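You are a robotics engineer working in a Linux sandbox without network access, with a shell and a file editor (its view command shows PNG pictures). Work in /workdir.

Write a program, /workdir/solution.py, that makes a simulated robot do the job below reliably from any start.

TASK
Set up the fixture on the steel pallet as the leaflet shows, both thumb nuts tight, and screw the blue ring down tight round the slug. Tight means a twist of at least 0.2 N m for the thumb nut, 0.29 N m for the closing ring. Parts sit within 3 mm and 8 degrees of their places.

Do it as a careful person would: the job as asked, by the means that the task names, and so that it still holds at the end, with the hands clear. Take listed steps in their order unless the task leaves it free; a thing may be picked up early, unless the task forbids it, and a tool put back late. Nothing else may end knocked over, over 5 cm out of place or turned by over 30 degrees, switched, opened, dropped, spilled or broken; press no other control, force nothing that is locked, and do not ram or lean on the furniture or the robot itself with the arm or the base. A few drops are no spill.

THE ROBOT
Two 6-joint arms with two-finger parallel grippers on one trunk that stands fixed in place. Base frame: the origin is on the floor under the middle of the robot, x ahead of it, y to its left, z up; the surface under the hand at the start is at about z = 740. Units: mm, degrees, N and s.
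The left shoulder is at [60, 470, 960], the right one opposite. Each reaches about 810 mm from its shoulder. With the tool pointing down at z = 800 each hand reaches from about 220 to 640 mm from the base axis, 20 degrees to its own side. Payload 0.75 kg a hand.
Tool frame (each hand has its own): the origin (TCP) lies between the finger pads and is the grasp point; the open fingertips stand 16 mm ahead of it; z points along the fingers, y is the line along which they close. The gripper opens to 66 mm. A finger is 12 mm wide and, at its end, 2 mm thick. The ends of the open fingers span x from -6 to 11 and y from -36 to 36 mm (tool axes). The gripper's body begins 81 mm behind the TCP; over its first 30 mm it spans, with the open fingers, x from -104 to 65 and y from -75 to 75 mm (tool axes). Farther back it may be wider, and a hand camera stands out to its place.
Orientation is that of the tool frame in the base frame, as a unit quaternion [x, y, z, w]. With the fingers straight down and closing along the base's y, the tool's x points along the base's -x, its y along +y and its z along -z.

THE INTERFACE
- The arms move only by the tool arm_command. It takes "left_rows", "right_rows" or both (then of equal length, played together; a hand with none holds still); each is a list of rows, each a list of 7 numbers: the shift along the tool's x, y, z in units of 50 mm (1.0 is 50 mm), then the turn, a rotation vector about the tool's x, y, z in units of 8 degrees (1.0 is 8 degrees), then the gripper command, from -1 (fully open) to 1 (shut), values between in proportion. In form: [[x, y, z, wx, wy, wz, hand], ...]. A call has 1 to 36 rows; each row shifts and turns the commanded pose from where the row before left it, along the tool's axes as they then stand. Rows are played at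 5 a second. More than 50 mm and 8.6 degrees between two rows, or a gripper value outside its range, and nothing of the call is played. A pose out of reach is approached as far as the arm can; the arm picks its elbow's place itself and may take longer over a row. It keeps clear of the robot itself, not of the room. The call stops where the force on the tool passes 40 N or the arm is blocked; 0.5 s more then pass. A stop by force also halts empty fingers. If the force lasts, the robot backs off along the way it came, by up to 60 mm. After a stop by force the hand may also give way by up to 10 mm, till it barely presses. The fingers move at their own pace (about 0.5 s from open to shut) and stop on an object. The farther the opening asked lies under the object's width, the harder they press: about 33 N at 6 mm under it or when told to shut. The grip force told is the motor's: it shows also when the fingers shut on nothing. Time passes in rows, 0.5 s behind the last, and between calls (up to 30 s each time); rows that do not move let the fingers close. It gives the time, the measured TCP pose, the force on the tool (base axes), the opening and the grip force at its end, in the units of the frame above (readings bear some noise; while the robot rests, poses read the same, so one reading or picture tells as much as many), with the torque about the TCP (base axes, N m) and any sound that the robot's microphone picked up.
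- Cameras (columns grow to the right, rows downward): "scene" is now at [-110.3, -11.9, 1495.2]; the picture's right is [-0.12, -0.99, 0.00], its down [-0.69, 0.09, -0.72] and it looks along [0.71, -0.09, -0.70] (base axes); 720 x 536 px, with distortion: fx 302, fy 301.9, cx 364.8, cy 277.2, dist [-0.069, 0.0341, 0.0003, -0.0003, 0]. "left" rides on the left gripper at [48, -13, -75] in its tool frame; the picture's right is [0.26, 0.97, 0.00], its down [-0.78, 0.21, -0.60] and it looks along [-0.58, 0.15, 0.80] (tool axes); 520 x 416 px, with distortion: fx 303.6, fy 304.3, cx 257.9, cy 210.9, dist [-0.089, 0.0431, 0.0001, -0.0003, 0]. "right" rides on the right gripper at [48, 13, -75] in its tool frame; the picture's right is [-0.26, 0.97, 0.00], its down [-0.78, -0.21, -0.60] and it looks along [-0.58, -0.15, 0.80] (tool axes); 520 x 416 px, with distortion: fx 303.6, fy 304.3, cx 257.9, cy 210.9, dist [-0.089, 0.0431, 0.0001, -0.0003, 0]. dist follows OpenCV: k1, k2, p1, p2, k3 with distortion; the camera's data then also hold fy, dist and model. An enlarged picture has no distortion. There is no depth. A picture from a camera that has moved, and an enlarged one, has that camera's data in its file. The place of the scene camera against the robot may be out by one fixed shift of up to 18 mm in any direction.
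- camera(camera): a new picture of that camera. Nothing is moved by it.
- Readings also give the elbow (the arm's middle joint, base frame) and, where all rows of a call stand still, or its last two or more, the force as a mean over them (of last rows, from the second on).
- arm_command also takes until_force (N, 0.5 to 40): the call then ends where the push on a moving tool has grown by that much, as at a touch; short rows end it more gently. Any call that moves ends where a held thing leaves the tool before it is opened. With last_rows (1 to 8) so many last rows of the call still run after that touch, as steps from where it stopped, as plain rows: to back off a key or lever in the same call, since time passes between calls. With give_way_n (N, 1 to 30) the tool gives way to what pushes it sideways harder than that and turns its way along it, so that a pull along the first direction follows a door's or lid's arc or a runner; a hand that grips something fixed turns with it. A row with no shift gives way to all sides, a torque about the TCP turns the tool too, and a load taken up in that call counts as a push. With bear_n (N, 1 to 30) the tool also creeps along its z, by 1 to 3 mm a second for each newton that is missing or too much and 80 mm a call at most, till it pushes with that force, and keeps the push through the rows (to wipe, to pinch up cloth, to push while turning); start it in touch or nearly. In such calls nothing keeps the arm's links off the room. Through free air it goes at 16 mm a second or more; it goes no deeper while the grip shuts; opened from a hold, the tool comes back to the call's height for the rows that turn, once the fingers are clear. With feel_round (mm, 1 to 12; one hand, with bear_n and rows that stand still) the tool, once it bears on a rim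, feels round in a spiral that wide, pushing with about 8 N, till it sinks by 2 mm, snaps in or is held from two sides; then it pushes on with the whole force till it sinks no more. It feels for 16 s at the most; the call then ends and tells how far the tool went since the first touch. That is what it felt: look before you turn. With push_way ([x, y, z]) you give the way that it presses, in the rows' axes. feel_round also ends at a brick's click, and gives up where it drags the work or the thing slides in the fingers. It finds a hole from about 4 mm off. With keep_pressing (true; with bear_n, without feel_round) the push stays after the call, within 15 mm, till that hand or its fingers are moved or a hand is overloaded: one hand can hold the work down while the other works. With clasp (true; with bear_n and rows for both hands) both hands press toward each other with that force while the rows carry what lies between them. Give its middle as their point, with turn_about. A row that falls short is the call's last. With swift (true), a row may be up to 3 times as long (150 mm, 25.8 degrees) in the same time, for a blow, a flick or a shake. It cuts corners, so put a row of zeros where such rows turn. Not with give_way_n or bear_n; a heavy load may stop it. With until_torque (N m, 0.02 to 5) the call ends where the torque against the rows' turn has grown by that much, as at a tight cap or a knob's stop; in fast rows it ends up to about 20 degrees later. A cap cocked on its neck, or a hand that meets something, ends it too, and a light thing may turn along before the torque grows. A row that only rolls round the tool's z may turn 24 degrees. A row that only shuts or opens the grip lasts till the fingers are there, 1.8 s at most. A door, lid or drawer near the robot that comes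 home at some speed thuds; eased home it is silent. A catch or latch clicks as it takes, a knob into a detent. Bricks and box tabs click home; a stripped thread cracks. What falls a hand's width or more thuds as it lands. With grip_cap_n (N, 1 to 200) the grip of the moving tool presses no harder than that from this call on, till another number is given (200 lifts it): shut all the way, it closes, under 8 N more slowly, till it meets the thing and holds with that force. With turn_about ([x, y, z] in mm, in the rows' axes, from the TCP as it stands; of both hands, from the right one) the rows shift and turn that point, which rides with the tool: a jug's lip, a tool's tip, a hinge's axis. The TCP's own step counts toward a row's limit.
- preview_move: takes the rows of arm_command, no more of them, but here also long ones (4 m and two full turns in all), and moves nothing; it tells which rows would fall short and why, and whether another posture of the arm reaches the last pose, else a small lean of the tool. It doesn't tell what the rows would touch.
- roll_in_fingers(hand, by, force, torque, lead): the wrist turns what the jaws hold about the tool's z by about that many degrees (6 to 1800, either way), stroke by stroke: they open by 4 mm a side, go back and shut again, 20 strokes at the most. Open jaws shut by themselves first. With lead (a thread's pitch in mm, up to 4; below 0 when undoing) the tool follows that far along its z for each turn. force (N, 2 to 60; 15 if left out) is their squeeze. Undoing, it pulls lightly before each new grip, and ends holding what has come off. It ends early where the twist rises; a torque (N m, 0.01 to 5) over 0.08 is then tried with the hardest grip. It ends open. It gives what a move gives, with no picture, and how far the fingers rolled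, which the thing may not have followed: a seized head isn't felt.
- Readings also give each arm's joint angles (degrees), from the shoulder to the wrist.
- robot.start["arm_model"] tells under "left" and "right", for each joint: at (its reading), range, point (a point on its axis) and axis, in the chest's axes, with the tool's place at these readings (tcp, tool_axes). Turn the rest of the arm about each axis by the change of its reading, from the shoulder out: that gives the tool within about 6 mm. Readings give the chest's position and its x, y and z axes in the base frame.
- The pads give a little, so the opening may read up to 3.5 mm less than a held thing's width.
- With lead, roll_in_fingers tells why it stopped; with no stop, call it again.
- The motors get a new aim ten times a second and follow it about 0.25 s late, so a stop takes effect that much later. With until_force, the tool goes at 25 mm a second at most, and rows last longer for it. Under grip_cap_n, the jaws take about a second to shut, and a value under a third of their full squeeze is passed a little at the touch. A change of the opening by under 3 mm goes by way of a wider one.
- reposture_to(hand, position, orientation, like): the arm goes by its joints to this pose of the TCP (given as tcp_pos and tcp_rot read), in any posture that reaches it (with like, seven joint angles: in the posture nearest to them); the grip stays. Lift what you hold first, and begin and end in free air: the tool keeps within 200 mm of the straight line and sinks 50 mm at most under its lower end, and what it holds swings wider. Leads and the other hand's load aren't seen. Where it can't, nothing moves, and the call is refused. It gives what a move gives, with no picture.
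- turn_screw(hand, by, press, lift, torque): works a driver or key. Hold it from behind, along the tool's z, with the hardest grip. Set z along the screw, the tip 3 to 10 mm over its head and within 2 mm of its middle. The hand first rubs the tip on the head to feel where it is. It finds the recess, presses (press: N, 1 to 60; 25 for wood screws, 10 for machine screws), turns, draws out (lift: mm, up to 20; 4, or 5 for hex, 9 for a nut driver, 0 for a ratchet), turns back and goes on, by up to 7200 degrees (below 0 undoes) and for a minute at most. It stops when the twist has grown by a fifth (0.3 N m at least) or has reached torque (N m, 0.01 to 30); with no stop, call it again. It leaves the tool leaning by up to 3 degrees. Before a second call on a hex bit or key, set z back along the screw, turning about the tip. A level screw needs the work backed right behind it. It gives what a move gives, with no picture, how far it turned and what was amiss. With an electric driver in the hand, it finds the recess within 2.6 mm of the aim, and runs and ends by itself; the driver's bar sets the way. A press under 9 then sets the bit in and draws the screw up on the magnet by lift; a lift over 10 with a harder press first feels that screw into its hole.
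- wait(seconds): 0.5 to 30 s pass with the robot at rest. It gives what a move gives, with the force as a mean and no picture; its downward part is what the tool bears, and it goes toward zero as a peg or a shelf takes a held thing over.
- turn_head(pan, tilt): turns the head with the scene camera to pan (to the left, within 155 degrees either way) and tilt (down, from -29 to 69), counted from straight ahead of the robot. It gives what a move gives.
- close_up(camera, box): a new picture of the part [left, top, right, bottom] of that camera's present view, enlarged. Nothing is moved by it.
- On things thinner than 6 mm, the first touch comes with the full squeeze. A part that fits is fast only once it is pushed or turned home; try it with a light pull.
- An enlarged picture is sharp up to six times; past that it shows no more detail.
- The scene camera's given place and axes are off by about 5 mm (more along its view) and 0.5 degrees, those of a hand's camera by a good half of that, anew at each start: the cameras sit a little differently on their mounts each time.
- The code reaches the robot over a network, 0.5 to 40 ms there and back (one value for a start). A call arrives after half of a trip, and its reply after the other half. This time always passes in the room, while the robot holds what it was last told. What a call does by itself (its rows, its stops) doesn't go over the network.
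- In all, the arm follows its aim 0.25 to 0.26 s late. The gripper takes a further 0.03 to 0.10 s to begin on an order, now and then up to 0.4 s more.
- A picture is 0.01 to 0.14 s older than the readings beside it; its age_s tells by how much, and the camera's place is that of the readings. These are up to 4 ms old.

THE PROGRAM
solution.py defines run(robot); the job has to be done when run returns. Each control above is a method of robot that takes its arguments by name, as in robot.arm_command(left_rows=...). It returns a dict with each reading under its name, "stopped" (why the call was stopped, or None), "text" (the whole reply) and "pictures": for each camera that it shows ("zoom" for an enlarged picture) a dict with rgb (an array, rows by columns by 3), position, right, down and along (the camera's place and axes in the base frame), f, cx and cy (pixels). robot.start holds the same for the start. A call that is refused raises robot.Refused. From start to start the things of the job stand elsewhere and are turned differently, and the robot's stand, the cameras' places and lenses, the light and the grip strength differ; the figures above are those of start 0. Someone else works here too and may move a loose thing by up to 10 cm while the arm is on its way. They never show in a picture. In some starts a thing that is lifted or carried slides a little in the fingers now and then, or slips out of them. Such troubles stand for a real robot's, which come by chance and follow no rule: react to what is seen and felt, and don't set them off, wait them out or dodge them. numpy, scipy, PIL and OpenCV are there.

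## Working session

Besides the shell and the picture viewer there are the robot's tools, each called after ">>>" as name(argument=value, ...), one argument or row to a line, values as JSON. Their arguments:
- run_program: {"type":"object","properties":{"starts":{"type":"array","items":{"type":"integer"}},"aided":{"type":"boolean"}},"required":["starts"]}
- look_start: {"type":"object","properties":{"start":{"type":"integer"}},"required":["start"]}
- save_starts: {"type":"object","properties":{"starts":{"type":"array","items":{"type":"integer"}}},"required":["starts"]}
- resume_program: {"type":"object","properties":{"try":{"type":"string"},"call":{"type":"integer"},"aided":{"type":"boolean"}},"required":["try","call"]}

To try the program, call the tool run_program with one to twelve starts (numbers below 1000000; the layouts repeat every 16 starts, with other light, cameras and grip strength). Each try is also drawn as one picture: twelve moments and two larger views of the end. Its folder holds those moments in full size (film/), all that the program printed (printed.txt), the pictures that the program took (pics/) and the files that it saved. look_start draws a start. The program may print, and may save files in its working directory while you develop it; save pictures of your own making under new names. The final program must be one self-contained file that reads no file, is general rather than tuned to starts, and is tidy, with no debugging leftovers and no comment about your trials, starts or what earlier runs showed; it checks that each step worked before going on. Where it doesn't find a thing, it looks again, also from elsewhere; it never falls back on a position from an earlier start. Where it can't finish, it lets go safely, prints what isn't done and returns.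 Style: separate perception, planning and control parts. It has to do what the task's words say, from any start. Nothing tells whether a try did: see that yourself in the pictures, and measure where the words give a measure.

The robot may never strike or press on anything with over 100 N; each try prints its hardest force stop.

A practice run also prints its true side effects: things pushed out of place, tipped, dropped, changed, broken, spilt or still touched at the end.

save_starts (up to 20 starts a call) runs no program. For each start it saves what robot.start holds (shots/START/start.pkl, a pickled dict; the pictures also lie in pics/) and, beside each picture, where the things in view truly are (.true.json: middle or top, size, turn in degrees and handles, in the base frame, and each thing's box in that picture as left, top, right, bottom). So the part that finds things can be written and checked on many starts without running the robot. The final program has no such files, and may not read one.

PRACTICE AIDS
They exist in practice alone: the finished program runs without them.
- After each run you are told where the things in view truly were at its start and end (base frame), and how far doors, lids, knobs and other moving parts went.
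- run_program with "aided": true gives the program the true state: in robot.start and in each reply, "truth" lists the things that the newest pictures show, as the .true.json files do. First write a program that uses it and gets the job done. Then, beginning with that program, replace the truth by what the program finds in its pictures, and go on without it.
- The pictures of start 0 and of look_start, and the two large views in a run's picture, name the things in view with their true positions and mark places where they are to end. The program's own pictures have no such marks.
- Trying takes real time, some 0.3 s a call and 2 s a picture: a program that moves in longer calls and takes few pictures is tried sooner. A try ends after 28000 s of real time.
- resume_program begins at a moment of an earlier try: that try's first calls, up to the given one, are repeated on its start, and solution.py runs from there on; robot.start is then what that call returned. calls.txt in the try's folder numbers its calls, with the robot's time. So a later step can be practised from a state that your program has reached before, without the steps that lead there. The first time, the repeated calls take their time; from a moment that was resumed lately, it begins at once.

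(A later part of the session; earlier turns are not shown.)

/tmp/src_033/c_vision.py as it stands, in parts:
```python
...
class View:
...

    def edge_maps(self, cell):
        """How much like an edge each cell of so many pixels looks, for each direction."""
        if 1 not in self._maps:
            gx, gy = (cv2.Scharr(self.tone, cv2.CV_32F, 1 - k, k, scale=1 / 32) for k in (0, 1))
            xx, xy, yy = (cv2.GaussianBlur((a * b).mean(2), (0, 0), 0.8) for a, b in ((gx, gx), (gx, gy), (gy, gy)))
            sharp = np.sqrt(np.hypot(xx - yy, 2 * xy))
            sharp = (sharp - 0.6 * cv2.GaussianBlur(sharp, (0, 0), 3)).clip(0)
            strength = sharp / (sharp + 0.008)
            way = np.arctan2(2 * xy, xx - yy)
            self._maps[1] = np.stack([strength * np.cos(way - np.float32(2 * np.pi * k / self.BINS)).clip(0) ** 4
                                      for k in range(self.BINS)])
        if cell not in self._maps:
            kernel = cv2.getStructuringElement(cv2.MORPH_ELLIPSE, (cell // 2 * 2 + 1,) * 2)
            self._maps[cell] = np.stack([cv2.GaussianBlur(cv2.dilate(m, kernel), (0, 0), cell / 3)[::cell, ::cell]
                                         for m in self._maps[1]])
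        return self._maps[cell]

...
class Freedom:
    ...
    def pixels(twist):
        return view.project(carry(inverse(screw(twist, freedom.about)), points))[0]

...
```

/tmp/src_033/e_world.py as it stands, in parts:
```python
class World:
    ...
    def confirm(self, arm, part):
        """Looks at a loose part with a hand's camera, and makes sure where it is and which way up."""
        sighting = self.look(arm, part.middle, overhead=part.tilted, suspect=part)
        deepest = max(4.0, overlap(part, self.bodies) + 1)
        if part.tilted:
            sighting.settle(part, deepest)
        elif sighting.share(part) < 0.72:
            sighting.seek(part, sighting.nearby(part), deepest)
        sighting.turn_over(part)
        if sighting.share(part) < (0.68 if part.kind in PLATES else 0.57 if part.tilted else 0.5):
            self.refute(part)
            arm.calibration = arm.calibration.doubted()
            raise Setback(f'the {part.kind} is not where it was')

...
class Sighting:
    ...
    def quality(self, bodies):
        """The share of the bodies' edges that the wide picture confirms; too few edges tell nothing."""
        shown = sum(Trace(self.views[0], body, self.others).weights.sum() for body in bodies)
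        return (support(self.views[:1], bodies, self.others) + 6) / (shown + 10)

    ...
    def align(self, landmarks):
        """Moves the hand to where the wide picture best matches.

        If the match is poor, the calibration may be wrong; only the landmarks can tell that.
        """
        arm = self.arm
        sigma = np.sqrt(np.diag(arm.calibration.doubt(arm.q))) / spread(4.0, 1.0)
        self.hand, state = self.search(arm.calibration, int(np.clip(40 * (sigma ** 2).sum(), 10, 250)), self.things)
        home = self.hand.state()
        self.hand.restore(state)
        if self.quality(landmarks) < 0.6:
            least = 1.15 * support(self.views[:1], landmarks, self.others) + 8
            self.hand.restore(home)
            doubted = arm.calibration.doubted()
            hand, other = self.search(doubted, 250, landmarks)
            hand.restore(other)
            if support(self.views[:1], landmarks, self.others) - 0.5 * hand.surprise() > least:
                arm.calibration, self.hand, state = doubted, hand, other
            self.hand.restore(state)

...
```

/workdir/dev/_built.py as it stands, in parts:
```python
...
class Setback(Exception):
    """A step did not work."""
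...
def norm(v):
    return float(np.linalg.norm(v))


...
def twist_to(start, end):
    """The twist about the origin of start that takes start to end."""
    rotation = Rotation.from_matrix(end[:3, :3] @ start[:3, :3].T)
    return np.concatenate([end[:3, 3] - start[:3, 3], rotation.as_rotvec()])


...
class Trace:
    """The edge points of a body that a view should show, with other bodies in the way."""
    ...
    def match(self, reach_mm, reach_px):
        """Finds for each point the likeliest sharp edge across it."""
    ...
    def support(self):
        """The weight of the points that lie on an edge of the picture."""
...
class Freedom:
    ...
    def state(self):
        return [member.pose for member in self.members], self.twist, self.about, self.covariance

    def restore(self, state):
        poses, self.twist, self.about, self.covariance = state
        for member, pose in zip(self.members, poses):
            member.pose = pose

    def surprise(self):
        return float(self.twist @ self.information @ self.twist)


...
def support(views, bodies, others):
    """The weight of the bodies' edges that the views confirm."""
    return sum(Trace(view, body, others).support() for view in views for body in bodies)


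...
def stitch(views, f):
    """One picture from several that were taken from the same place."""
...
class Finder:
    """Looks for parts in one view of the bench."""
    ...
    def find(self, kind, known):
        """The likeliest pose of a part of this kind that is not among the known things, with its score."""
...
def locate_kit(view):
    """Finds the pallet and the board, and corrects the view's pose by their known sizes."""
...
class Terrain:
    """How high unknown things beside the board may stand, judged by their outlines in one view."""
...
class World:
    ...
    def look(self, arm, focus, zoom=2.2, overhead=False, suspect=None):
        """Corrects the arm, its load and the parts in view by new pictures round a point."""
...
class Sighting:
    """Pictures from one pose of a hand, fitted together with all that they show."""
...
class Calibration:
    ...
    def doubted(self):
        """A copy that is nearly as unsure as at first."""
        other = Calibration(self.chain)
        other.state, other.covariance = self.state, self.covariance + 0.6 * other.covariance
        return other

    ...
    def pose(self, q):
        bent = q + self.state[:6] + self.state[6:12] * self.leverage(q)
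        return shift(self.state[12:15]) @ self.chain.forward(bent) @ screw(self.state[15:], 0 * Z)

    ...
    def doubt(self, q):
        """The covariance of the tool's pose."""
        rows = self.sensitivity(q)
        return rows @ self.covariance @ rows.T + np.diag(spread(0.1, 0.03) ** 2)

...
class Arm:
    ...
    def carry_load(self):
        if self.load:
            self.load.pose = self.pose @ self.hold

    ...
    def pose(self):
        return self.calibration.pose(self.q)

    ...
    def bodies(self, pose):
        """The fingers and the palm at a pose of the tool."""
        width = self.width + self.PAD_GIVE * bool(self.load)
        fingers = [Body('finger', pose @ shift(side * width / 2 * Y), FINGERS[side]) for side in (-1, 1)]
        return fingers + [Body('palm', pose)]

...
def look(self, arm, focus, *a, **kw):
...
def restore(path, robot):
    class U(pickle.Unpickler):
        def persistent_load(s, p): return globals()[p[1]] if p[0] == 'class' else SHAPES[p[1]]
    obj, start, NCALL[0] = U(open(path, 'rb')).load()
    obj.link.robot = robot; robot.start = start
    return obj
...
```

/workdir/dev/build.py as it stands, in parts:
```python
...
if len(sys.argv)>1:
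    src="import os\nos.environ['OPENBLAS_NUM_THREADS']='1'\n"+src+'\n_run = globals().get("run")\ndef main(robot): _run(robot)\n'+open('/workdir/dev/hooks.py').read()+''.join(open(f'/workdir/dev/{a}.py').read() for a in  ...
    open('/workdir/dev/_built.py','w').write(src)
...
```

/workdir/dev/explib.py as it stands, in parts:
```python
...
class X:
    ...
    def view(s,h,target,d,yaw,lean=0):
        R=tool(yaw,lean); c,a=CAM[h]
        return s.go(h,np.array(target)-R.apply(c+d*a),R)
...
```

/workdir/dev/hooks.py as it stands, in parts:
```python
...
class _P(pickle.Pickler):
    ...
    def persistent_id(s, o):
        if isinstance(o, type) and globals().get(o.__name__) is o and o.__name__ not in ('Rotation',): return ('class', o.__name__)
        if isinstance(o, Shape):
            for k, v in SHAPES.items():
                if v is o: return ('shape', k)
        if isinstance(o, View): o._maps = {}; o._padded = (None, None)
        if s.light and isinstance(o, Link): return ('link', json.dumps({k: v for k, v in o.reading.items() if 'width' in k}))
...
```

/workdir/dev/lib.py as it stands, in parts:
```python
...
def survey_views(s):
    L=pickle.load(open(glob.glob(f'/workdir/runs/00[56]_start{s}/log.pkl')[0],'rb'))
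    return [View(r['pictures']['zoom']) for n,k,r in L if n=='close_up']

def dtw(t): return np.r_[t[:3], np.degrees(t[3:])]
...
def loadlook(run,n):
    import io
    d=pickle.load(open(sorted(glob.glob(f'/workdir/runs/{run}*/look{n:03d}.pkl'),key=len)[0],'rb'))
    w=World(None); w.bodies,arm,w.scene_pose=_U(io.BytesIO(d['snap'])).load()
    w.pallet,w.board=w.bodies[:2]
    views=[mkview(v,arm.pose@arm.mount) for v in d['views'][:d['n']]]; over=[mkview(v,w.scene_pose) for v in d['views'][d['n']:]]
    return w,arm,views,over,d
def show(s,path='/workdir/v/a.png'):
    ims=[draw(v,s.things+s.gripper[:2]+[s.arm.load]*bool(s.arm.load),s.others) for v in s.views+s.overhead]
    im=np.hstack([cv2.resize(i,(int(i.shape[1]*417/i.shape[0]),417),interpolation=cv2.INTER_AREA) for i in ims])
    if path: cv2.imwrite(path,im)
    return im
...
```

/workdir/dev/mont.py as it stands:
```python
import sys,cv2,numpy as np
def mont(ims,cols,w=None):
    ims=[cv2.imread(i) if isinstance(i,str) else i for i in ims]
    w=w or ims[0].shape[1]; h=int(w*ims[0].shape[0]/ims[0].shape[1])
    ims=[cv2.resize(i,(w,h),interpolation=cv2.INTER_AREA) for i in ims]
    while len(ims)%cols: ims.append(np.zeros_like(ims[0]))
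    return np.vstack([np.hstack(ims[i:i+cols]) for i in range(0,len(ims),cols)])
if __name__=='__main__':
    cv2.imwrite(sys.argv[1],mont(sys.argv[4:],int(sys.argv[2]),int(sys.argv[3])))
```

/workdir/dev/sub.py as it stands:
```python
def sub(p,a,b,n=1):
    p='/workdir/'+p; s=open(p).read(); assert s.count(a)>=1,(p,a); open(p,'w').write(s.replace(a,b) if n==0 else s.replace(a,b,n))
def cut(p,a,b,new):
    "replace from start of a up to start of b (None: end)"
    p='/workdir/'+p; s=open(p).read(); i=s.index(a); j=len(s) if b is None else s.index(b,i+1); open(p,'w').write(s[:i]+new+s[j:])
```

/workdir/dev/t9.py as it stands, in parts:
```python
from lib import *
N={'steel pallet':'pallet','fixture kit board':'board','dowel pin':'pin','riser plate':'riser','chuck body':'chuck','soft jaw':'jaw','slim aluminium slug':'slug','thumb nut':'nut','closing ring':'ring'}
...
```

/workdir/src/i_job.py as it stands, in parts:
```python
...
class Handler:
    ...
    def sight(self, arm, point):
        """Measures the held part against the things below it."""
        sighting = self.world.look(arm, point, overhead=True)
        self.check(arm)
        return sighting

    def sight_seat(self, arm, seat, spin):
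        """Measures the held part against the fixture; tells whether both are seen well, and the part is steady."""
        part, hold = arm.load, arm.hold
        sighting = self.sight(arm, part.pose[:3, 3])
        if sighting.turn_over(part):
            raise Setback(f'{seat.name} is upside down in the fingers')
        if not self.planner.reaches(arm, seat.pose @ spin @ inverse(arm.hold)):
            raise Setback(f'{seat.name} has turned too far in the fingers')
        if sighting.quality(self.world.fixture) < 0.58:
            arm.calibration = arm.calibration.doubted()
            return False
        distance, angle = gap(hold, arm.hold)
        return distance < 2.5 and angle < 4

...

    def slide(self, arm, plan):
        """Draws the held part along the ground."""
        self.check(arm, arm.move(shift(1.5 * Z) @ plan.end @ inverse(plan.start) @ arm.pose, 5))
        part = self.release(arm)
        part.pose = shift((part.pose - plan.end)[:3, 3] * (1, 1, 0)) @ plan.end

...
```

```bash
cd /workdir/dev; cat > t45.py <<'EOF'
# trace align on a look: t45.py RUN n..
from lib import *
_s=Sighting.search
def search(self,cal,trials,bodies):
    hand,st=_s(self,cal,trials,bodies); home=hand.state(); hand.restore(st)
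    print('  search',trials,'twist',dtw(hand.twist).round(1),'surprise %.1f'%hand.surprise(),'sigma',np.sqrt(np.diag(cal.doubt(self.arm.q)))[:3].round(1),' '.join(f'{b.kind}:{support(self.views[:1],[b],self.others):.0f}/{Trace(self.views[0],b,self.others).weights.sum():.0f}' for b in self.things)); hand.restore(home)
    return hand,st
Sighting.search=search
for n in sys.argv[2:]:
    w,arm,views,over,d=loadlook(sys.argv[1],int(n)); k=d['kw'].get('suspect'); print('look',n,d['kw'])
    s=Sighting(w,arm,views,over,None if k is None else w.bodies[k])
show(s)
EOF
python3 t45.py 034_start116 16 17 18 19; cat > t46.py <<'EOF'
# peak memory of a survey
import resource
from lib import *
print('after import',resource.getrusage(0).ru_maxrss//1024)
exec(open('t9.py').read().replace('from lib import *',''))
print('peak MB',resource.getrusage(0).ru_maxrss//1024)
EOF
cat t9.py; python3 t46.py 12 | cut -c1-200
```

```text
look 16 {'overhead': np.True_, 'suspect': 4}
  search 29 twist [-1.  -0.5 -0.5 -0.2  0.1  0.2] surprise 3.4 sigma [1.6 1.7 1.5] pallet:0/0 board:1/6 riser:0/0 chuck:258/311 slug:0/0 nut:0/0 pin:0/0 pin:0/0
  search 250 twist [-30.  -17.9  -2.2   2.5   1.5  -5.3] surprise 14.5 sigma [11.4 10.2 10.1] pallet:0/0 board:4/11 riser:0/0 chuck:77/278 slug:0/0 nut:17/44 pin:0/0 pin:0/0
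look 17 {'overhead': np.True_, 'suspect': 10}
  search 250 twist [29.2 14.7 24.2 -0.3 -4.6  0.6] surprise 10.7 sigma [11.2 11.7 10.9] pallet:1/7 board:0/0 riser:0/0 slug:0/0 nut:0/0 pin:0/0 pin:0/0 chuck:98/221
  search 250 twist [-42.5 -15.   -7.   -4.6   9.4   3.7] surprise 15.6 sigma [15.6 16.1 14.8] pallet:14/44 board:5/5 riser:16/39 slug:0/0 nut:0/0 pin:0/1 pin:0/0 chuck:18/89
look 18 {'overhead': np.True_, 'suspect': 12}
  search 250 twist [-0.4 -0.3  0.5 -0.  -0.1  0.2] surprise 0.0 sigma [11.9 11.3 10.8] pallet:15/88 board:14/46 riser:16/102 slug:2/40 jaw:12/74 jaw:11/57 nut:20/73 pin:1/15 pin:0/0 ring:25/113 nut:8/59 chuck:70/248
  search 250 twist [-0.9  1.4 -1.2 -0.4 -0.2  0.3] surprise 0.1 sigma [16.5 15.5 14.5] pallet:12/85 board:13/45 riser:14/102 slug:4/40 jaw:12/74 jaw:10/55 nut:21/73 pin:0/6 pin:0/0 ring:27/113 nut:9/59 chuck:56/252
look 19 {'overhead': np.True_, 'suspect': 12}
  search 250 twist [-2.3 18.6 -3.2 -0.6 -0.1  4.5] surprise 4.2 sigma [11.5 13.1 10.5] pallet:0/0 board:5/26 riser:0/0 slug:0/0 nut:48/81 pin:0/0 pin:0/0 ring:1/1 chuck:65/202
  search 250 twist [23.2  5.4  1.7  2.3 -0.9 -0.6] surprise 3.2 sigma [14.9 17.7 14. ] pallet:0/0 board:8/19 riser:0/0 slug:0/0 nut:60/83 pin:0/0 pin:0/0 ring:0/0 chuck:23/63
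from lib import *
N={'steel pallet':'pallet','fixture kit board':'board','dowel pin':'pin','riser plate':'riser','chuck body':'chuck','soft jaw':'jaw','slim aluminium slug':'slug','thumb nut':'nut','closing ring':'ring'}
for s in map(int,sys.argv[1:]):
    t0=time.time(); v=stitch(survey_views(s),1500); th=[t for t in truth(s) if t['name'] in N]
    pal,board=locate_kit(v); t1=time.time()
    off=np.array([t for t in th if t['name']=='steel pallet'][0]['centre'])-pal.middle
    F=Finder(v,board); known=[pal,board]; out=[]
    for kind in ('holder','riser','chuck','ring','slug','jaw','jaw','nut','nut','pin','pin'):
        sc,b=F.find(kind,known)
        if b is None: out.append(kind+' NONE'); continue
        known.append(b)
        if kind=='holder': out.append(f'hold {sc:.2f}'); continue
        t=min([t for t in th if N[t['name']]==kind],key=lambda t:norm(t['centre']-b.middle-off))
        e=b.middle+off-t['centre']; tl=angle_between(b.axis,Z); 
        bad=norm(e)>3.5 or abs(tl-t['tilt'])>5 or sc<.55
        out.append(f"{kind} {sc:.2f}"+(f" !!{e.round(0)} tilt {tl:.0f}/{t['tilt']}" if bad else ''))
    print(s,off.round(0),f'{t1-t0:.1f}s {time.time()-t1:.1f}s',' '.join(out),flush=True)
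    im=draw(v,known); im[F.paper>0]//=2; cv2.imwrite(f'/workdir/v/s{s}.png',im)
    pickle.dump((v.pose,[(b.kind,b.pose) for b in known]),open(f'/tmp/world{s}.pkl','wb'))
    T=Terrain(F,known); im=cv2.applyColorMap(((T.heights-740)*2).clip(0,255).astype(np.uint8),cv2.COLORMAP_JET)
    for b in known:
        for c in ((b.skin[:,:2]-T.corner)/5).round().astype(int)[::1]: 
            if b.kind!='board' or 1: im[c[0],c[1]]=(90,90,90) if b.kind=='board' else (255,255,255)
    cv2.imwrite(f'/workdir/v/t{s}.png',im[::-1,::-1][10:150])
after import 84
12 [-8.  6. -1.] 2.9s 12.1s hold 0.94 riser 0.87 chuck 0.86 ring 0.79 slug 0.77 jaw 0.84 jaw 0.73 nut 0.77 nut 0.74 pin 0.75 pin 0.72
peak MB 412
```

```bash
cd /workdir/dev; cat > t47.py <<'EOF'
import glob,re,sys,numpy as np
N=0;Q=[]
for d in sorted(sum((glob.glob(f'/workdir/runs/{a}*/') for a in sys.argv[1:]),[])):
    first=set()
    for l in open(d+'log.txt'):
        m=re.match(r'\s+look(\d+) c\d+ t\d+ (\w) d \[(.*?)\] q([\d.]+) (.*)',l)
        if m:
            N+=1; v=np.array(m[3].split(),float); q=float(m[4]); Q.append(q); f=m[2] not in first; first.add(m[2])
            if q<0.6 or (np.linalg.norm(v[:3])>7 and not f): print(d.split('/')[-2],m[1],m[2],'first'*f,f'd{np.linalg.norm(v[:3]):.0f}/{np.linalg.norm(v[3:]):.1f} q{q}',m[5][:70])
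print(N,np.percentile(Q,[.5,1,2,5,25,50]))
EOF
python3 t47.py 027 029 030 034
```

```text
027_start52 19 l  d1/0.1 q0.44 chuck0.26![-6  0 -1]t0/0 1.2s
027_start58 19 l  d1/0.0 q0.41 chuck0.16![52 28 -1]t0/0 0.5s
027_start61 40 l  d9/0.8 q0.37 nut0.22![-44 293   4]t116/44 0.6s
027_start61 41 l  d7/1.4 q0.4 nut0.21![-59 282   9]t95/44 0.5s
027_start61 44 l  d7/0.5 q0.37 nut0.22![-55 293   4]t117/44 0.5s
027_start62 36 l  d2/0.4 q0.59 nut0.23![ 4  0 -1]t89/90 1.5s
029_start68 19 l  d0/0.1 q0.36 chuck0.23![-9  0 -1]t0/0 0.3s
029_start70 61 r  d7/1.4 q0.36 ring0.30![ 0 -1 -1]t15/28 0.9s
029_start70 64 r  d8/1.2 q0.7 slug0.75 ring0.88 hold [-0.1  0.1  0.4 -0.3  0.1  0.7] 1.6s
029_start72 25 l  d3/0.7 q0.36 chuck0.35![ 5  0 -1]t24/0 0.4s
029_start72 29 r  d0/0.1 q0.57 chuck0.25![12 24 -1]t0/0 0.3s
029_start77 35 l  d1/0.2 q0.59 nut0.43![-1  0  0]t118/44 0.6s
030_start73 51 r  d0/0.2 q0.56 jaw0.38 0.7s
030_start75 18 l  d0/0.2 q0.55 riser0.18![ 19 -81  15]t13/0 0.7s
030_start76 29 r  d1/0.1 q0.32 nut0.19![ 33 -53   0]t0/0 0.2s
030_start76 48 r  d1/0.3 q0.52 jaw0.35![ 40  -9 -45]t161/0 3.2s
030_start76 49 r  d2/0.5 q0.54 jaw0.19![ 40  -7 -49]t0/0 1.2s
030_start76 52 r  d1/0.4 q0.57 jaw0.26![ 49 -12 -46]t145/0 1.7s
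030_start78 20 l  d0/0.0 q0.59 pallet0.86 riser0.81 hold [ 0.1  0.  -0.  -0.1 -0.1  0. ] 1.9s
030_start78 70 l  d1/0.2 q0.57 chuck0.41 jaw0.70 jaw0.81 hold [ 0.5  0.8  0.5 -0.5  0.1  0.1] 2.8s
034_start114 21 r  d0/0.1 q0.51 chuck0.24![-4 42 -1]t0/0 0.7s
034_start114 39 r  d2/0.3 q0.56 nut0.17![-20   6  18]t50/44 0.8s
034_start116 16 l  d39/5.0 q0.34 chuck0.30 0.9s
034_start116 17 l  d48/8.5 q0.3 chuck0.28 1.7s
034_start116 18 l  d1/0.2 q0.21 chuck0.29![-53 -29  39]t43/20 4.1s
034_start116 19 l  d13/2.8 q0.5 chuck0.40![-33  -5  18]t42/20 1.7s
034_start120 1 r first d15/5.8 q0.58 pin0.67 1.0s
034_start125 34 l  d1/0.2 q0.56 nut0.44![-1  0  2]t118/44 0.8s
034_start129 59 r  d3/0.5 q0.58 slug0.40![ 3 -2 -2]t90/90 0.5s
2596 [0.50975 0.59    0.649   0.69    0.76    0.8    ]
```

```bash
cd /workdir; cat src/d_survey.py
```

```text
def stitch(views, f):
    """One picture from several that were taken from the same place."""
    corners = np.vstack([(np.array([(4, 4), view.size - 5]) - view.centre) / view.f * f for view in views])
    low, high = corners.min(0), corners.max(0)
    grid = np.stack(np.meshgrid(*(np.arange(a, b) for a, b in zip(low, high))), -1)
    total, weights = np.zeros(grid.shape[:2] + (3,), np.float32), np.zeros(grid.shape[:2], np.float32)
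    for view in views:
        pixels = grid / f * view.f + view.centre
        weight = np.minimum(pixels, view.size - 1 - pixels).min(-1).clip(0, 12).astype(np.float32)
        colours = view.sample(cv2.GaussianBlur(view.rgb, (0, 0), 0.4 * view.f / f), pixels).astype(np.float32)
        shared = (weight > 0) & (weights > 0)
        if shared.any():
            colours *= np.median((total[shared] / weights[shared, None] + 1) / (colours[shared] + 1))
        total += colours * weight[..., None]
        weights += weight
    right, down, along = views[0].pose[:3, :3].T
    return View(dict(rgb=(total / weights.clip(1e-3)[..., None]).clip(0, 255).astype(np.uint8), f=f,
                     cx=-low[0], cy=-low[1], right=right, down=down, along=along, position=views[0].eye))


def blur(image, size):
    """A wide Gaussian blur, worked out on a smaller copy."""
    step = max(1.0, size / 3)
    small = cv2.resize(image, None, fx=1 / step, fy=1 / step, interpolation=cv2.INTER_AREA)
    return cv2.resize(cv2.GaussianBlur(small, (0, 0), size / step), image.shape[::-1], interpolation=cv2.INTER_CUBIC)


def colour_maps(view, wood):
    """How well each pixel has each colour of the kit, given the colour of the wood in that light."""
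    smooth = cv2.GaussianBlur(view.rgb, (0, 0), 0.8).astype(np.float32)
    rgb = np.log((smooth + 4) / (wood + 4).astype(np.float32))
    light, cool, red = rgb.mean(2), rgb[..., 2] - rgb[..., 0], rgb[..., 0] - rgb[..., 1]

    def ramp(values, zero, one):
        return ((values - zero) / (one - zero)).clip(0, 1)

    return dict(blue=ramp(cool, 0.75, 1.1) * ramp(light, -2.4, -1.9),
                gold=ramp(cool, -0.3, -0.55) * ramp(light, -2.2, -1.7),
                glare=ramp(smooth[..., 1], 236, 248) * ramp(light, 0.02, 0.08),
                black=ramp(light - 0.35 * ramp(cool, 0.1, 0.3), -0.95, -1.25) * ramp(cool, 1.1, 0.8) * ramp(cool, -0.8, -0.5),
                shadow=ramp(light, -0.8, -1.0) * ramp(cool, 0.2, 0.05) * ramp(cool, -0.55, -0.3),
                steel=ramp(cool, 0.08, 0.2) * ramp(cool, 0.95, 0.7) * ramp(light, -1.3, -0.9) * ramp(red, 0.1, 0.04),
                paper=ramp(cool, 0.12, 0.25) * ramp(cool, 0.95, 0.7) * ramp(light, -0.05, 0.1),
                wood=ramp(np.abs(cool + 0.03), 0.3, 0.18) * ramp(light, -1.1, -0.8))


COLOUR = dict(board='wood', pallet='steel', holder='blue', riser='gold', chuck='steel', ring='blue', slug='steel',
              jaw='black', nut='gold', pin='steel', finger='black', palm='black')
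CLEAR_SCORE = dict(pallet=0.45, holder=0.7, riser=0.75, chuck=0.7, ring=0.66, slug=0.6, jaw=0.65, nut=0.7, pin=0.6)


def face_points(view, body, others):
    """Pixels of the body's skin that should show its own colour; bare metal shows it facing up."""
    skin = body.skin
    if COLOUR[body.kind] == 'steel':
        skin = skin[body.distance(skin + 2.5 * Z) > 2.2]
    skin = skin[::max(1, len(skin) // 120)]
    if len(skin) and body.kind not in ('jaw', 'ring'):
        skin = skin + 0.12 * (skin.mean(0) - skin)
    for other in others:
        if other is not body and len(skin):
            skin = skin[~hidden(skin, view.eye, other)]
    return view.project(skin)[0]


def stances(kind, level):
    """Ways that a part may rest, as turns about its middle: the plain ones first, then ever odder ones."""
    if kind in ROUND_KINDS:
        rod = kind in ('pin', 'slug')
        tilts = ((0,), (90,), (70,), (25, 48)) if rod else ((0,), (18, 34, 48, 180), (65, 90, 115, 135, 155), ())
        steps = {0: 1, 180: 1, 90: 18 if rod else 24}
        yaws = lambda tilt: np.linspace(0, 180 if rod and tilt == 90 else 360, steps.get(tilt, 16), endpoint=False)
        return [turn(Z, yaw) @ turn(Y, tilt) for tilt in tilts[level] for yaw in yaws(tilt)]
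    if kind == 'jaw':
        tilts = ([turn(X, 0)], [turn(X, 90)] + [turn(X, -90) @ turn(Z, roll) for roll in (0, -15, 15)],
                 [turn(X, 180)] + [turn(X, -90) @ turn(Z, roll) for roll in (-35, 35)],
                 [turn(heading(way), tilt) for tilt in (30, 62, 118, 150) for way in range(0, 360, 45)])[level]
        return [turn(Z, yaw) @ tilt for tilt in tilts for yaw in range(0, 360, 15 if level < 3 else 24)]
    tilts = ([turn(X, 0)], [turn(axis, sign * angle) for axis, angle in ((Y, 12), (X, 22)) for sign in (-1, 1)],
             [turn(X, 90), turn(X, -90), turn(X, 38), turn(X, -38), turn(X, 160), turn(X, -160)],
             [turn(Y, pitch) @ turn(X, roll) for pitch in (-28, -14, 14, 28) for roll in (-50, -25, 0, 25, 50)])[level]
    return [turn(Z, yaw) @ tilt for tilt in tilts for yaw in range(0, 180, 5 if level < 3 else 8)]


def grounds_among(bodies):
    return [body for body in bodies if body.shape.deck is not None and body.axis[2] > 0.999]


def ground_levels(points, grounds):
    """The height of the bench or of the highest of the grounds under each point."""
    floor = np.full(len(points), BENCH_Z)
    for ground in grounds:
        local = carry(inverse(ground.pose), points)
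        local[:, 2] = ground.shape.deck - 4
        inside = ground.shape.solids[0].distance(local) < -0.8
        floor = np.where(inside, np.maximum(floor, ground.pose[2, 3] + ground.shape.deck), floor)
    return floor


def rest_height(body, grounds):
    """How far a body is above where it would first touch the ground."""
    skin = body.skin
    return float((skin[:, 2] - ground_levels(skin, grounds)).min())


def rest_poses(body, eye, grounds):
    """The places along the line of sight where a body could rest: on a ground or beside it."""
    way = unit(body.middle - eye)
    way = way / -way[2]
    start = shift(way * (body.skin[:, 2].min() - BENCH_Z)) @ body.pose
    lifts = np.arange(0.0, 72.0, 2.0)
    heights = np.array([rest_height(body.at(shift(-way * lift) @ start), grounds) for lift in lifts])
    free = heights > -1.5
    firsts = np.flatnonzero(free & ~np.r_[False, free[:-1]])
    poses = [shift(-way * (lifts[i] - heights[i] * (heights[i] < 2.5))) @ start for i in firsts]
    return poses or [body.pose]


def overlap(body, others):
    """How deep a body lies in any of the others."""
    skin = body.skin
    near = [other for other in others if other is not body
            and norm(other.middle - body.middle) < other.shape.radius + body.shape.radius]
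    return max([0.0] + [-min(other.distance(skin).min(), body.distance(other.skin).min()) for other in near])


def cover(view, bodies):
    """A mask of the pixels that the bodies take up."""
    mask = np.zeros(view.rgb.shape[:2], np.uint8)
    for body in bodies:
        for solid in body.shape.solids:
            skin = body.shape.skin[solid.distance(body.shape.skin) < 0.5]
            pixels = view.project(carry(body.pose, skin))[0].clip(-5000, 5000)
            cv2.fillConvexPoly(mask, cv2.convexHull(pixels.round().astype(np.int32)), 1)
    return mask


def shortlist(scored, per_place):
    """Scored bodies, the best first, with no more than so many in one place."""
    chosen = []
    for score, body in sorted(scored, key=lambda entry: -entry[0]):
        if score > 0 and sum(norm(body.middle - other.middle) < 15 for _, other in chosen) < per_place:
            chosen.append((score, body))
    return chosen


class Finder:
    """Looks for parts in one view of the bench."""

    def __init__(self, view, board=None, refuted=()):
        self.view, self.board, self.refuted = view, board, refuted
        self.scale = view.f / norm(view.on_level(view.size / 2, BOARD_Z) - view.eye)
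        self.colours = colour_maps(view, self.wood_colour())
        self.paper = self.printed_sheets()
        self.bench = self.bench_top()
        self.colour = self.taken = self.claimed = None

    def wood_colour(self):
        grid = np.stack(np.meshgrid(np.linspace(-1, 1, 40), np.linspace(-1, 1, 24)), -1).reshape(-1, 2)
        if self.board:
            pixels = self.view.project(carry(self.board.pose, np.c_[grid * (BOARD_SIZE / 2 - 15), 0 * grid[:, 0]]))[0]
        else:
            pixels = self.view.size / 2 * (1 + 0.6 * grid)
        return np.median(self.view.sample(self.view.rgb, pixels[None])[0], axis=0)

    def tape(self):
        """A mask of the yellow strips that are too long and too narrow for a nut."""
        gold = (self.colours['gold'] > 0.3).astype(np.uint8)
        wide = cv2.morphologyEx(gold, cv2.MORPH_OPEN, np.ones((round(17 * self.scale),) * 2))
        contours = cv2.findContours(gold & ~wide, cv2.RETR_EXTERNAL, cv2.CHAIN_APPROX_SIMPLE)[0]
        strips = [contour for contour in contours if max(cv2.minAreaRect(contour)[1]) > 50 * self.scale]
        return cv2.drawContours(np.zeros_like(gold), strips, -1, 1, cv2.FILLED) & ~wide

    def printed_sheets(self):
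        """A mask of the leaflets, whose pictures look like parts."""
        sheets = np.zeros(self.view.rgb.shape[:2], np.uint8)
        white = cv2.morphologyEx((self.colours['paper'] > 0.5).astype(np.uint8), cv2.MORPH_CLOSE, np.ones((5, 5)))
        for contour in cv2.findContours(white, cv2.RETR_EXTERNAL, cv2.CHAIN_APPROX_SIMPLE)[0]:
            if cv2.contourArea(contour) > (50 * self.scale) ** 2 and contour[:, 0, 1].min() < 0.06 * self.view.size[1]:
                cv2.fillConvexPoly(sheets, cv2.convexHull(contour), 1)
        return sheets

    def bench_top(self):
        """A mask of the bench, with all that stands on it."""
        wood = (np.maximum(self.colours['wood'], self.colours['gold']) > 0.5).astype(np.uint8)
        wood = cv2.morphologyEx(cv2.morphologyEx(wood, cv2.MORPH_OPEN, np.ones((3, 3))), cv2.MORPH_CLOSE, np.ones((7, 7)))
        contour = max(cv2.findContours(wood, cv2.RETR_EXTERNAL, cv2.CHAIN_APPROX_SIMPLE)[0], key=cv2.contourArea)
        return cv2.fillConvexPoly(np.zeros_like(wood), cv2.convexHull(contour), 1)

    def off_board(self, points):
        if not self.board:
            return np.zeros(len(points))
        return (np.abs(carry(inverse(self.board.pose), points)[:, :2]) - BOARD_SIZE / 2).max(1).clip(0)

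    def focus_on(self, kind, known):
        """Notes where a part's colour shows, and which areas and edges the known things account for."""
        self.colour = self.colours[COLOUR[kind]]
        if COLOUR[kind] == 'gold':
            self.colour = np.maximum(self.colour, self.colours['glare']) * (1 - self.tape() * (kind == 'nut'))
        self.taken = cover(self.view, [body for body in known if COLOUR[body.kind] == COLOUR[kind]]) | self.paper
        self.claimed = np.zeros_like(self.colour)
        for body in known:
            for pixel in Trace(self.view, body, known).pixels:
                cv2.circle(self.claimed, tuple(pixel.round().astype(int)), round(1.5 * self.scale), 1.0, -1)

    def colour_share(self, body, known):
        pixels = face_points(self.view, body, known)
        pixels = pixels[self.view.contains(pixels)]
        return float(self.view.sample(self.colour, pixels[None]).mean()) if len(pixels) > 2 else 0.0

    def spots(self, kind, count=5):
        """Points round which the part's colour gathers, unless a known thing or a stripe accounts for it."""
        colour = self.colour * cv2.erode(self.bench & ~self.taken, np.ones((5, 5)))
        size = dict(nut=7, jaw=11, ring=16, holder=16).get(kind, 24) * self.scale
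        near = blur(colour, size)
        mass = near - 0.8 * blur(colour, 2.5 * size)
        pixels = np.argwhere((mass >= cv2.dilate(mass, np.ones((int(2 * size) + 1,) * 2))) & (mass > 0.04))[:, ::-1]
        ring = 1.5 * SHAPES[kind].radius * self.scale * np.array([heading(angle)[:2] for angle in range(0, 360, 10)])
        spots = []
        for pixel, point in zip(pixels, self.view.on_level(pixels, BOARD_Z + 10)):
            flanks = self.view.sample(near, [pixel + ring]).reshape(2, -1).min(0).max()
            merit = min(mass[pixel[1], pixel[0]], near[pixel[1], pixel[0]] - 1.2 * flanks)
            if merit > 0.02:
                spots.append((merit / (1 + (self.off_board(point[None])[0] / 70) ** 2), point))
        return [point for _, point in sorted(spots, key=lambda spot: -spot[0])[:count]]

    def grid(self, step):
        """Points all over the bench near the board. Polished rods mirror the wood and make no spots."""
        half = BOARD_SIZE / 2 + 110
        xy = np.stack(np.meshgrid(*(np.arange(-h, h + step / 2, step) for h in half)), -1).reshape(-1, 2)
        points = carry(self.board.pose, np.c_[xy, np.full(len(xy), 10.0)])
        return points[self.view.contains(self.view.project(points)[0], 10)]

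    def credit(self, body, known):
        """How believable a pose is by its colour and its place, from 0 to 1."""
        foot = self.view.project(body.middle * (1, 1, 0) + Z * body.skin[:, 2].min())[0][None, None]
        if self.view.sample(self.paper, foot).any() or overlap(body, known) > 12:
            return 0.0
        colour = self.colour_share(body, known)
        if body.kind == 'chuck' and abs(body.axis[2]) < 0.95:  # tilted steel mirrors the wood
            colour = max(colour, 0.45)
        far = np.clip((self.off_board(body.middle[None])[0] - 45) / 40, 0, 1)
        pixels = Trace(self.view, body).pixels
        borrowed = self.view.sample(self.claimed, pixels[None]).mean() if len(pixels) else 0.0
        doubts = sum(body.resembles(other) for other in self.refuted)
        doubts += body.skin[:, 2].min() > BOARD_Z + 10
        return min(1.0, 0.45 + 0.8 * colour) * (1 - 0.25 * far) * min(1.0, 1.15 - 0.7 * borrowed) * 0.8 ** doubts

    def spill(self, body):
        """How much of a part's colour lies just outside its outline, with nothing known to account for it."""
        if COLOUR[body.kind] == 'steel':
            return 0.0
        hull = cv2.convexHull(self.view.project(body.skin)[0].astype(np.float32))[:, 0]
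        hull = np.vstack([hull, hull[:1]])
        along = np.cumsum(np.r_[0, np.linalg.norm(np.diff(hull, axis=0), axis=1)])
        rim = np.stack([np.interp(np.linspace(0, along[-1], 48, endpoint=False), along, axis) for axis in hull.T], 1)
        rim += 3 * self.scale * unit(np.roll(rim, -1, 0) - np.roll(rim, 1, 0))[:, ::-1] * (1, -1)
        colour, taken, shadow = (self.view.sample(image, [rim]) for image in (self.colour, self.taken, self.colours['shadow']))
        return float((colour * (1 - taken) * (1 - shadow)).mean())

    def guesses(self, kind, level, known):
        """Rough poses of a part, the likeliest first."""
        view, shape, rod = self.view, SHAPES[kind], kind in ('pin', 'slug')
        points, reach = (self.grid(90), 52) if rod else (self.spots(kind), 8 + 0.4 * shape.radius)
        if kind in PLATES:
            points += [body.middle for body in known if body.kind == 'pallet']
        places = [(point, pose[2, 3]) for point in points
                  for pose in rest_poses(Body('nut', shift(point)), view.eye, grounds_among(known))]
        result = []
        for (point, floor), stance in itertools.product(places, stances(kind, level)):
            body, way = Body(kind, shift(point) @ stance @ shift(-shape.middle)), unit(point - view.eye)
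            body.pose = shift(way / way[2] * (max(floor, BOARD_Z) - 10 * (level > 0) - body.skin[:, 2].min())) @ body.pose
            cell = 0.9 + shape.radius / 70
            for score, move in best_shifts(view, [body], [], reach, 5 if rod and not level else 2, cell):
                result.append((score, body.at(shift(levelled(move, way)) @ body.pose)))
        result = [(score * self.credit(body, known), body) for score, body in sorted(result, key=lambda entry: -entry[0])[:120]]
        return [body for _, body in shortlist(result, 6 if level else 2)[:12]]

    def refine(self, rough, level, known):
        """Fits a rough pose, keeping the part on its ground; gives the best score and body."""
        view, best = self.view, (0.0, rough)
        grounds = grounds_among(known)
        tilt = 0.05 if level == 0 else 10
        for pose in rest_poses(rough, view.eye, grounds):
            body = rough.at(pose)
            for rounds in (WIDE[:3], FINE):
                fit([view], [body], [Freedom([body], body.middle, spread((6, 6, 0.1), (tilt, tilt, 8)))], known, rounds)
                body.pose = min(rest_poses(body, view.eye, grounds), key=lambda p: gap(p, body.pose)[0])
            share, visible = agreement([view], body, known)
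            score = share * visible / (0.75 + 0.25 * visible) * self.credit(body, known) * (overlap(body, known) < 3.5)
            best = max(best, (score * min(1.0, 1.05 - self.spill(body)) - 0.03 * level, body), key=lambda entry: entry[0])
        return best

    def polish(self, best, level, known):
        """Tries the fit again from poses round the best one."""
        for axis, angle in itertools.product((X, Y, Z), (-1, 1)):
            body = best[1]
            rough = body.at(turn(body.pose[:3, :3] @ axis, angle * 250 / body.shape.radius, body.middle) @ body.pose)
            best = max(best, self.refine(rough, level, known), key=lambda entry: entry[0])
        return best

    def find_in(self, seat, known):
        """The likeliest pose of a part in the guide of a seat, with its score."""
        view, best = self.view, (0.0, None)
        self.focus_on(seat.kind, known)
        for height in np.arange(0, seat.entry + 3, 4.0):
            body = Body(seat.kind, shift(height * Z) @ seat.pose)
            fit([view], [body], [Freedom([body], body.middle, spread((0.4, 0.4, 2.5), 1.0))], known)
            colour = self.colour_share(body, known)
            best = max(best, (agreement([view], body, known)[0] * min(1.0, 0.3 + colour), body), key=lambda entry: entry[0])
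        return best

    def find(self, kind, known):
        """The likeliest pose of a part of this kind that is not among the known things, with its score."""
        best, sure = (0.0, None), CLEAR_SCORE[kind]
        self.focus_on(kind, known)
        for level in range(4):
            found = []
            for rough in self.guesses(kind, level, known):
                found.append(self.refine(rough, level, known))
                if found[-1][0] > sure + 0.06:
                    break
            for result in shortlist(found, 2)[:2 * level + 1]:
                if level and result[0] > max(0.15, best[0] - 0.15):
                    result = self.polish(result, level, known)
                best = max(best, result, key=lambda entry: entry[0])
            if best[0] > sure - 0.15 * (level == 2):
                break
        return best


def locate_kit(view):
    """Finds the pallet and the board, and corrects the view's pose by their known sizes."""
    finder, start, best = Finder(view), view.pose, (0.0,)
    finder.focus_on('pallet', [])
    for rough in finder.guesses('pallet', 0, [])[:4]:
        for climb in (0, 14, -14):
            view.pose = shift(Z * climb) @ start
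            pixel = finder.view.project(shift(Z * climb)[:3, 3] + rough.middle)[0]
            middle = view.on_level(pixel, BOARD_Z + rough.shape.middle[2])
            pallet = rough.at(shift(middle - rough.middle) @ rough.pose)
            fit([view], [pallet], [Freedom([pallet], middle, spread((6, 6, 0.01), (0.01, 0.01, 5)))])
            board = Body('board', pallet.pose)
            move = best_shifts(view, [board], [pallet], 45, cell_mm=2.0)[0][1]
            board.pose = shift(view.on_level(view.project(board.pose[:3, 3] + move)[0], BOARD_Z) * (1, 1, 0)
                               - board.pose[:3, 3] * (1, 1, 0)) @ board.pose
            freedoms = [Freedom([body], body.middle, spread((15, 15, 0.01), (0.01, 0.01, 2))) for body in (pallet, board)]
            freedoms.append(Freedom([view], view.eye, spread((0.01, 0.01, 12), (0.4, 0.4, 0.01))))
            fit([view], [pallet, board], freedoms, [pallet], ((4, 4),) + WIDE)
            score = min(agreement([view], body, [pallet])[0] for body in (pallet, board))
            best = max(best, (score, view.pose, pallet, board), key=lambda entry: entry[0])
        if best[0] > 0.65:
            break
    view.pose = best[1] if best[0] else start
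    return best[2:] if best[0] > 0.45 else None


class Terrain:
    """How high unknown things beside the board may stand, judged by their outlines in one view."""

    CELL = 5.0

    def __init__(self, finder, known):
        view, colours = finder.view, finder.colours
        strange = (np.maximum(colours['wood'], colours['gold']) < 0.4) & (cv2.erode(finder.bench, np.ones((15, 15))) > 0)
        strange = (strange | (finder.paper > 0)) & (cv2.dilate(cover(view, known), np.ones((9, 9))) == 0)
        strange = cv2.morphologyEx(strange.astype(np.uint8), cv2.MORPH_OPEN, np.ones((3, 3)))
        gap_px = int(14 * finder.scale)
        strange = cv2.morphologyEx(strange, cv2.MORPH_CLOSE, np.ones((gap_px, 3)))
        self.corner = finder.board.middle[:2] - 480
        xy = self.corner + self.CELL * np.stack(np.meshgrid(np.arange(192), np.arange(192), indexing='ij'), -1)
        feet = view.project(np.dstack([xy, np.full(xy.shape[:2], BENCH_Z)]))[0]
        rising = view.contains(feet)
        self.heights = np.zeros(xy.shape[:2], np.float32)
        for height in range(0, 280, 6):
            pixels = view.project(np.dstack([xy, np.full(xy.shape[:2], BENCH_Z + height)]))[0]
            rising &= view.sample(strange, pixels) > 0
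            self.heights[rising] = height + 6
        tall = cv2.dilate(self.heights * (self.heights > 14), np.ones((3, 3)))
        inward = cv2.distanceTransform((tall > 0).astype(np.uint8), cv2.DIST_L2, 3) * self.CELL
        self.heights = BENCH_Z + np.minimum(tall, 10 + 3.5 * inward)

    def clearance(self, points):
        cells = ((points[:, :2] - self.corner) / self.CELL).round().astype(int).clip(0, 191)
        heights = self.heights[cells[:, 0], cells[:, 1]]
        return (points[:, 2] - heights) * np.where(heights > BENCH_Z, 0.6, 1.0)
```

```bash
cd /workdir/dev; cat > t46.py <<'EOF'
# peak memory of a survey
import resource,tracemalloc
from lib import *
def mem(n):
    c,p=tracemalloc.get_traced_memory(); tracemalloc.reset_peak(); print(n,'now',c>>20,'peak',p>>20,'rss peak',resource.getrusage(0).ru_maxrss>>10,f'{time.process_time():.1f}s')
vs=survey_views(12); tracemalloc.start(); mem('views')
v=stitch(vs,1500); print(v.size,vs[0].size); mem('stitch')
pal,board=locate_kit(v); mem('kit')
F=Finder(v,board); known=[pal,board]; mem('finder')
for kind in ('holder','riser','chuck','ring','slug','jaw','nut','pin'):
    sc,b=F.find(kind,known); known.append(b); mem(f'{kind} {sc:.3f}')
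Terrain(F,known); mem('terrain'); print({k:m.nbytes>>20 for k,m in v._maps.items()})
EOF
python3 t46.py
```

```text
views now 0 peak 0 rss peak 124 0.7s
[1807  905] [720 540]
stitch now 23 peak 151 rss peak 341 1.5s
kit now 109 peak 315 rss peak 444 4.9s
finder now 162 peak 227 rss peak 444 5.0s
holder 0.942 now 212 peak 287 rss peak 444 6.1s
riser 0.866 now 203 peak 245 rss peak 444 14.2s
chuck 0.863 now 196 peak 223 rss peak 444 16.7s
ring 0.790 now 212 peak 223 rss peak 444 16.9s
slug 0.766 now 202 peak 240 rss peak 458 18.9s
jaw 0.840 now 211 peak 233 rss peak 458 20.2s
nut 0.766 now 217 peak 244 rss peak 458 20.6s
pin 0.754 now 216 peak 242 rss peak 458 22.5s
terrain now 216 peak 224 rss peak 458 22.6s
{1: 74, 4: 4, 2: 18, 3: 8}
```

```bash
cd /workdir; cat > /tmp/ed.py <<'EOF'
import sys; sys.path.insert(0,'/workdir/dev')
from sub import *
cut('src/c_vision.py',"    def edge_maps(self, cell):","    def slide(self",'''    @functools.cached_property
    def edges(self):
        """How much like an edge each pixel looks, from 0 to 255, for each direction."""
        gx, gy = (cv2.Scharr(self.tone, cv2.CV_32F, 1 - k, k, scale=1 / 32) for k in (0, 1))
        xx, xy, yy = (cv2.GaussianBlur(np.einsum('ijk,ijk->ij', a, b) / 3, (0, 0), 0.8) for a, b in ((gx, gx), (gx, gy), (gy, gy)))
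        sharp = np.sqrt(np.hypot(xx - yy, 2 * xy))
        sharp = (sharp - 0.6 * cv2.GaussianBlur(sharp, (0, 0), 3)).clip(0)
        strength, way = 255 * sharp / (sharp + 0.008), np.arctan2(2 * xy, xx - yy)
        return [cv2.convertScaleAbs(strength * np.cos(way - np.float32(2 * np.pi * k / self.BINS)).clip(0) ** 4)
                for k in range(self.BINS)]

    def edge_maps(self, cell):
        """The same from 0 to 1, for cells of so many pixels."""
        if cell not in self._maps:
            kernel = cv2.getStructuringElement(cv2.MORPH_ELLIPSE, (cell // 2 * 2 + 1,) * 2)
            widened = (cv2.dilate(edges, kernel) / np.float32(255) for edges in self.edges)
            self._maps[cell] = np.stack([cv2.GaussianBlur(edges, (0, 0), cell / 3)[::cell, ::cell].copy() for edges in widened])
        return self._maps[cell]

''')
sub('src/d_survey.py',"""    grid = np.stack(np.meshgrid(*(np.arange(a, b) for a, b in zip(low, high))), -1)
""","""    grid = np.stack(np.meshgrid(*(np.arange(a, b).astype(np.float32) for a, b in zip(low, high))), -1)
""")
sub('src/d_survey.py',"""        pixels = grid / f * view.f + view.centre
        weight = np.minimum(pixels, view.size - 1 - pixels).min(-1).clip(0, 12).astype(np.float32)
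""","""        pixels = grid * np.float32(view.f / f) + np.float32(view.centre)
        weight = np.minimum(pixels, np.float32(view.size - 1) - pixels).min(-1).clip(0, 12)
""")
# looks that fail teach nothing
sub('src/e_world.py',"""        sighting = self.look(arm, part.middle, overhead=part.tilted, suspect=part)
        deepest""","""        former = arm.calibration.doubted()
        sighting = self.look(arm, part.middle, overhead=part.tilted, suspect=part)
        deepest""")
sub('src/e_world.py',"""            arm.calibration = arm.calibration.doubted()
            raise Setback(f'the {part.kind} is not where it was')""","""            arm.calibration = former
            raise Setback(f'the {part.kind} is not where it was')""")
sub('src/e_world.py',"""            if support(self.views[:1], landmarks, self.others) - 0.5 * hand.surprise() > least:
""","""            if support(self.views[:1], landmarks, self.others) - 0.5 * hand.surprise() > least and self.quality(landmarks) > 0.56:
""")
sub('src/i_job.py',"""        part, hold = arm.load, arm.hold
        sighting = self.sight(arm, part.pose[:3, 3])
""","""        part, hold, former = arm.load, arm.hold, arm.calibration.doubted()
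        sighting = self.sight(arm, part.pose[:3, 3])
""")
sub('src/i_job.py',"""            arm.calibration = arm.calibration.doubted()
            return False""","""            arm.calibration = former
            arm.carry_load()
            return False""")
sub('dev/hooks.py',"o._maps = {};","o._maps = {}; o.__dict__.pop('edges', None);")
EOF
python3 /tmp/ed.py; cd dev; python3 t46.py; python3 t45.py 034_start116 16
```

```text
views now 0 peak 0 rss peak 124 0.7s
[1807  905] [720 540]
stitch now 23 peak 118 rss peak 255 1.5s
kit now 52 peak 188 rss peak 318 4.8s
finder now 106 peak 171 rss peak 318 4.9s
holder 0.942 now 156 peak 169 rss peak 339 5.9s
riser 0.866 now 147 peak 188 rss peak 339 14.3s
chuck 0.863 now 140 peak 167 rss peak 339 17.1s
ring 0.790 now 156 peak 167 rss peak 339 17.3s
slug 0.767 now 146 peak 184 rss peak 382 19.4s
jaw 0.840 now 155 peak 176 rss peak 382 20.7s
nut 0.766 now 161 peak 188 rss peak 382 21.1s
pin 0.754 now 160 peak 186 rss peak 407 23.0s
terrain now 160 peak 168 rss peak 407 23.0s
{4: 4, 2: 18, 3: 8}
look 16 {'overhead': np.True_, 'suspect': 4}
  search 29 twist [-1.  -0.5 -0.5 -0.2  0.1  0.2] surprise 3.4 sigma [1.6 1.7 1.5] pallet:0/0 board:1/6 riser:0/0 chuck:258/311 slug:0/0 nut:0/0 pin:0/0 pin:0/0
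  search 250 twist [-30.  -17.9  -2.2   2.5   1.5  -5.3] surprise 14.5 sigma [11.4 10.2 10.1] pallet:0/0 board:4/11 riser:0/0 chuck:77/278 slug:0/0 nut:17/44 pin:0/0 pin:0/0
```

```bash
cd /workdir/dev; sed -i 's/tracemalloc.start(); //' t46.py; python3 t46.py | awk '{print $1,$(NF-1),$NF}' | tr '\n' ';'; echo; cat > t48.py <<'EOF'
# replay all looks with the current Sighting; report those whose result differs from the log or is poor: t48.py RUN..
from lib import *
import re
for d in sorted(sum((glob.glob(f'/workdir/runs/{a}*/') for a in sys.argv[1:]),[])):
    run=d.split('/')[-2]
    for l in open(d+'log.txt'):
        m=re.match(r'\s+look(\d+) c\d+ t\d+ (\w) d \[(.*?)\] q([\d.]+) (.*)',l)
        if not m: continue
        v=np.array(m[3].split(),float); q=float(m[4])
        if q<0.68 or norm(v[:3])>5:
            w,arm,views,over,dd=loadlook(run+'/',int(m[1])) if 0 else loadlook(run,int(m[1])); k=dd['kw'].get('suspect'); b=arm.pose
            s=Sighting(w,arm,views,over,None if k is None else w.bodies[k]); v2=dtw(twist_to(b,arm.pose)); q2=s.quality(s.things)
            if norm(v2[:3]-v[:3])>2 or abs(q2-q)>.06: print(run,m[1],v,q,'->',v2.round(1),f'{q2:.2f}',flush=True)
print('done')
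EOF
timeout 560 python3 t48.py 034 029_start7 027_start61
```

```text
views 124 0.7s;[1807 [720 540];stitch 249 1.5s;kit 318 3.7s;finder 318 3.8s;holder 340 4.4s;riser 340 9.5s;chuck 340 11.4s;ring 340 11.6s;slug 382 12.8s;jaw 382 13.6s;nut 382 13.8s;pin 406 14.9s;terrain 406 15.0s;{4: 3: 8};
034_start116 16 [-34.5 -16.8  -6.2   1.1   3.4  -3.5] 0.34 -> [-0.8 -0.5 -0.7  0.1  0.2 -0.1] 0.85
034_start116 17 [-42.9 -20.6   4.6  -5.6   5.4   3.5] 0.3 -> [28.8 14.1 24.4  0.2 -5.1  0.7] 0.44
034_start116 19 [ 8.3 10.1 -2.5  0.7  0.3  2.7] 0.5 -> [-1.7 17.4 -3.5 -0.4  1.   4.2] 0.44
done
```

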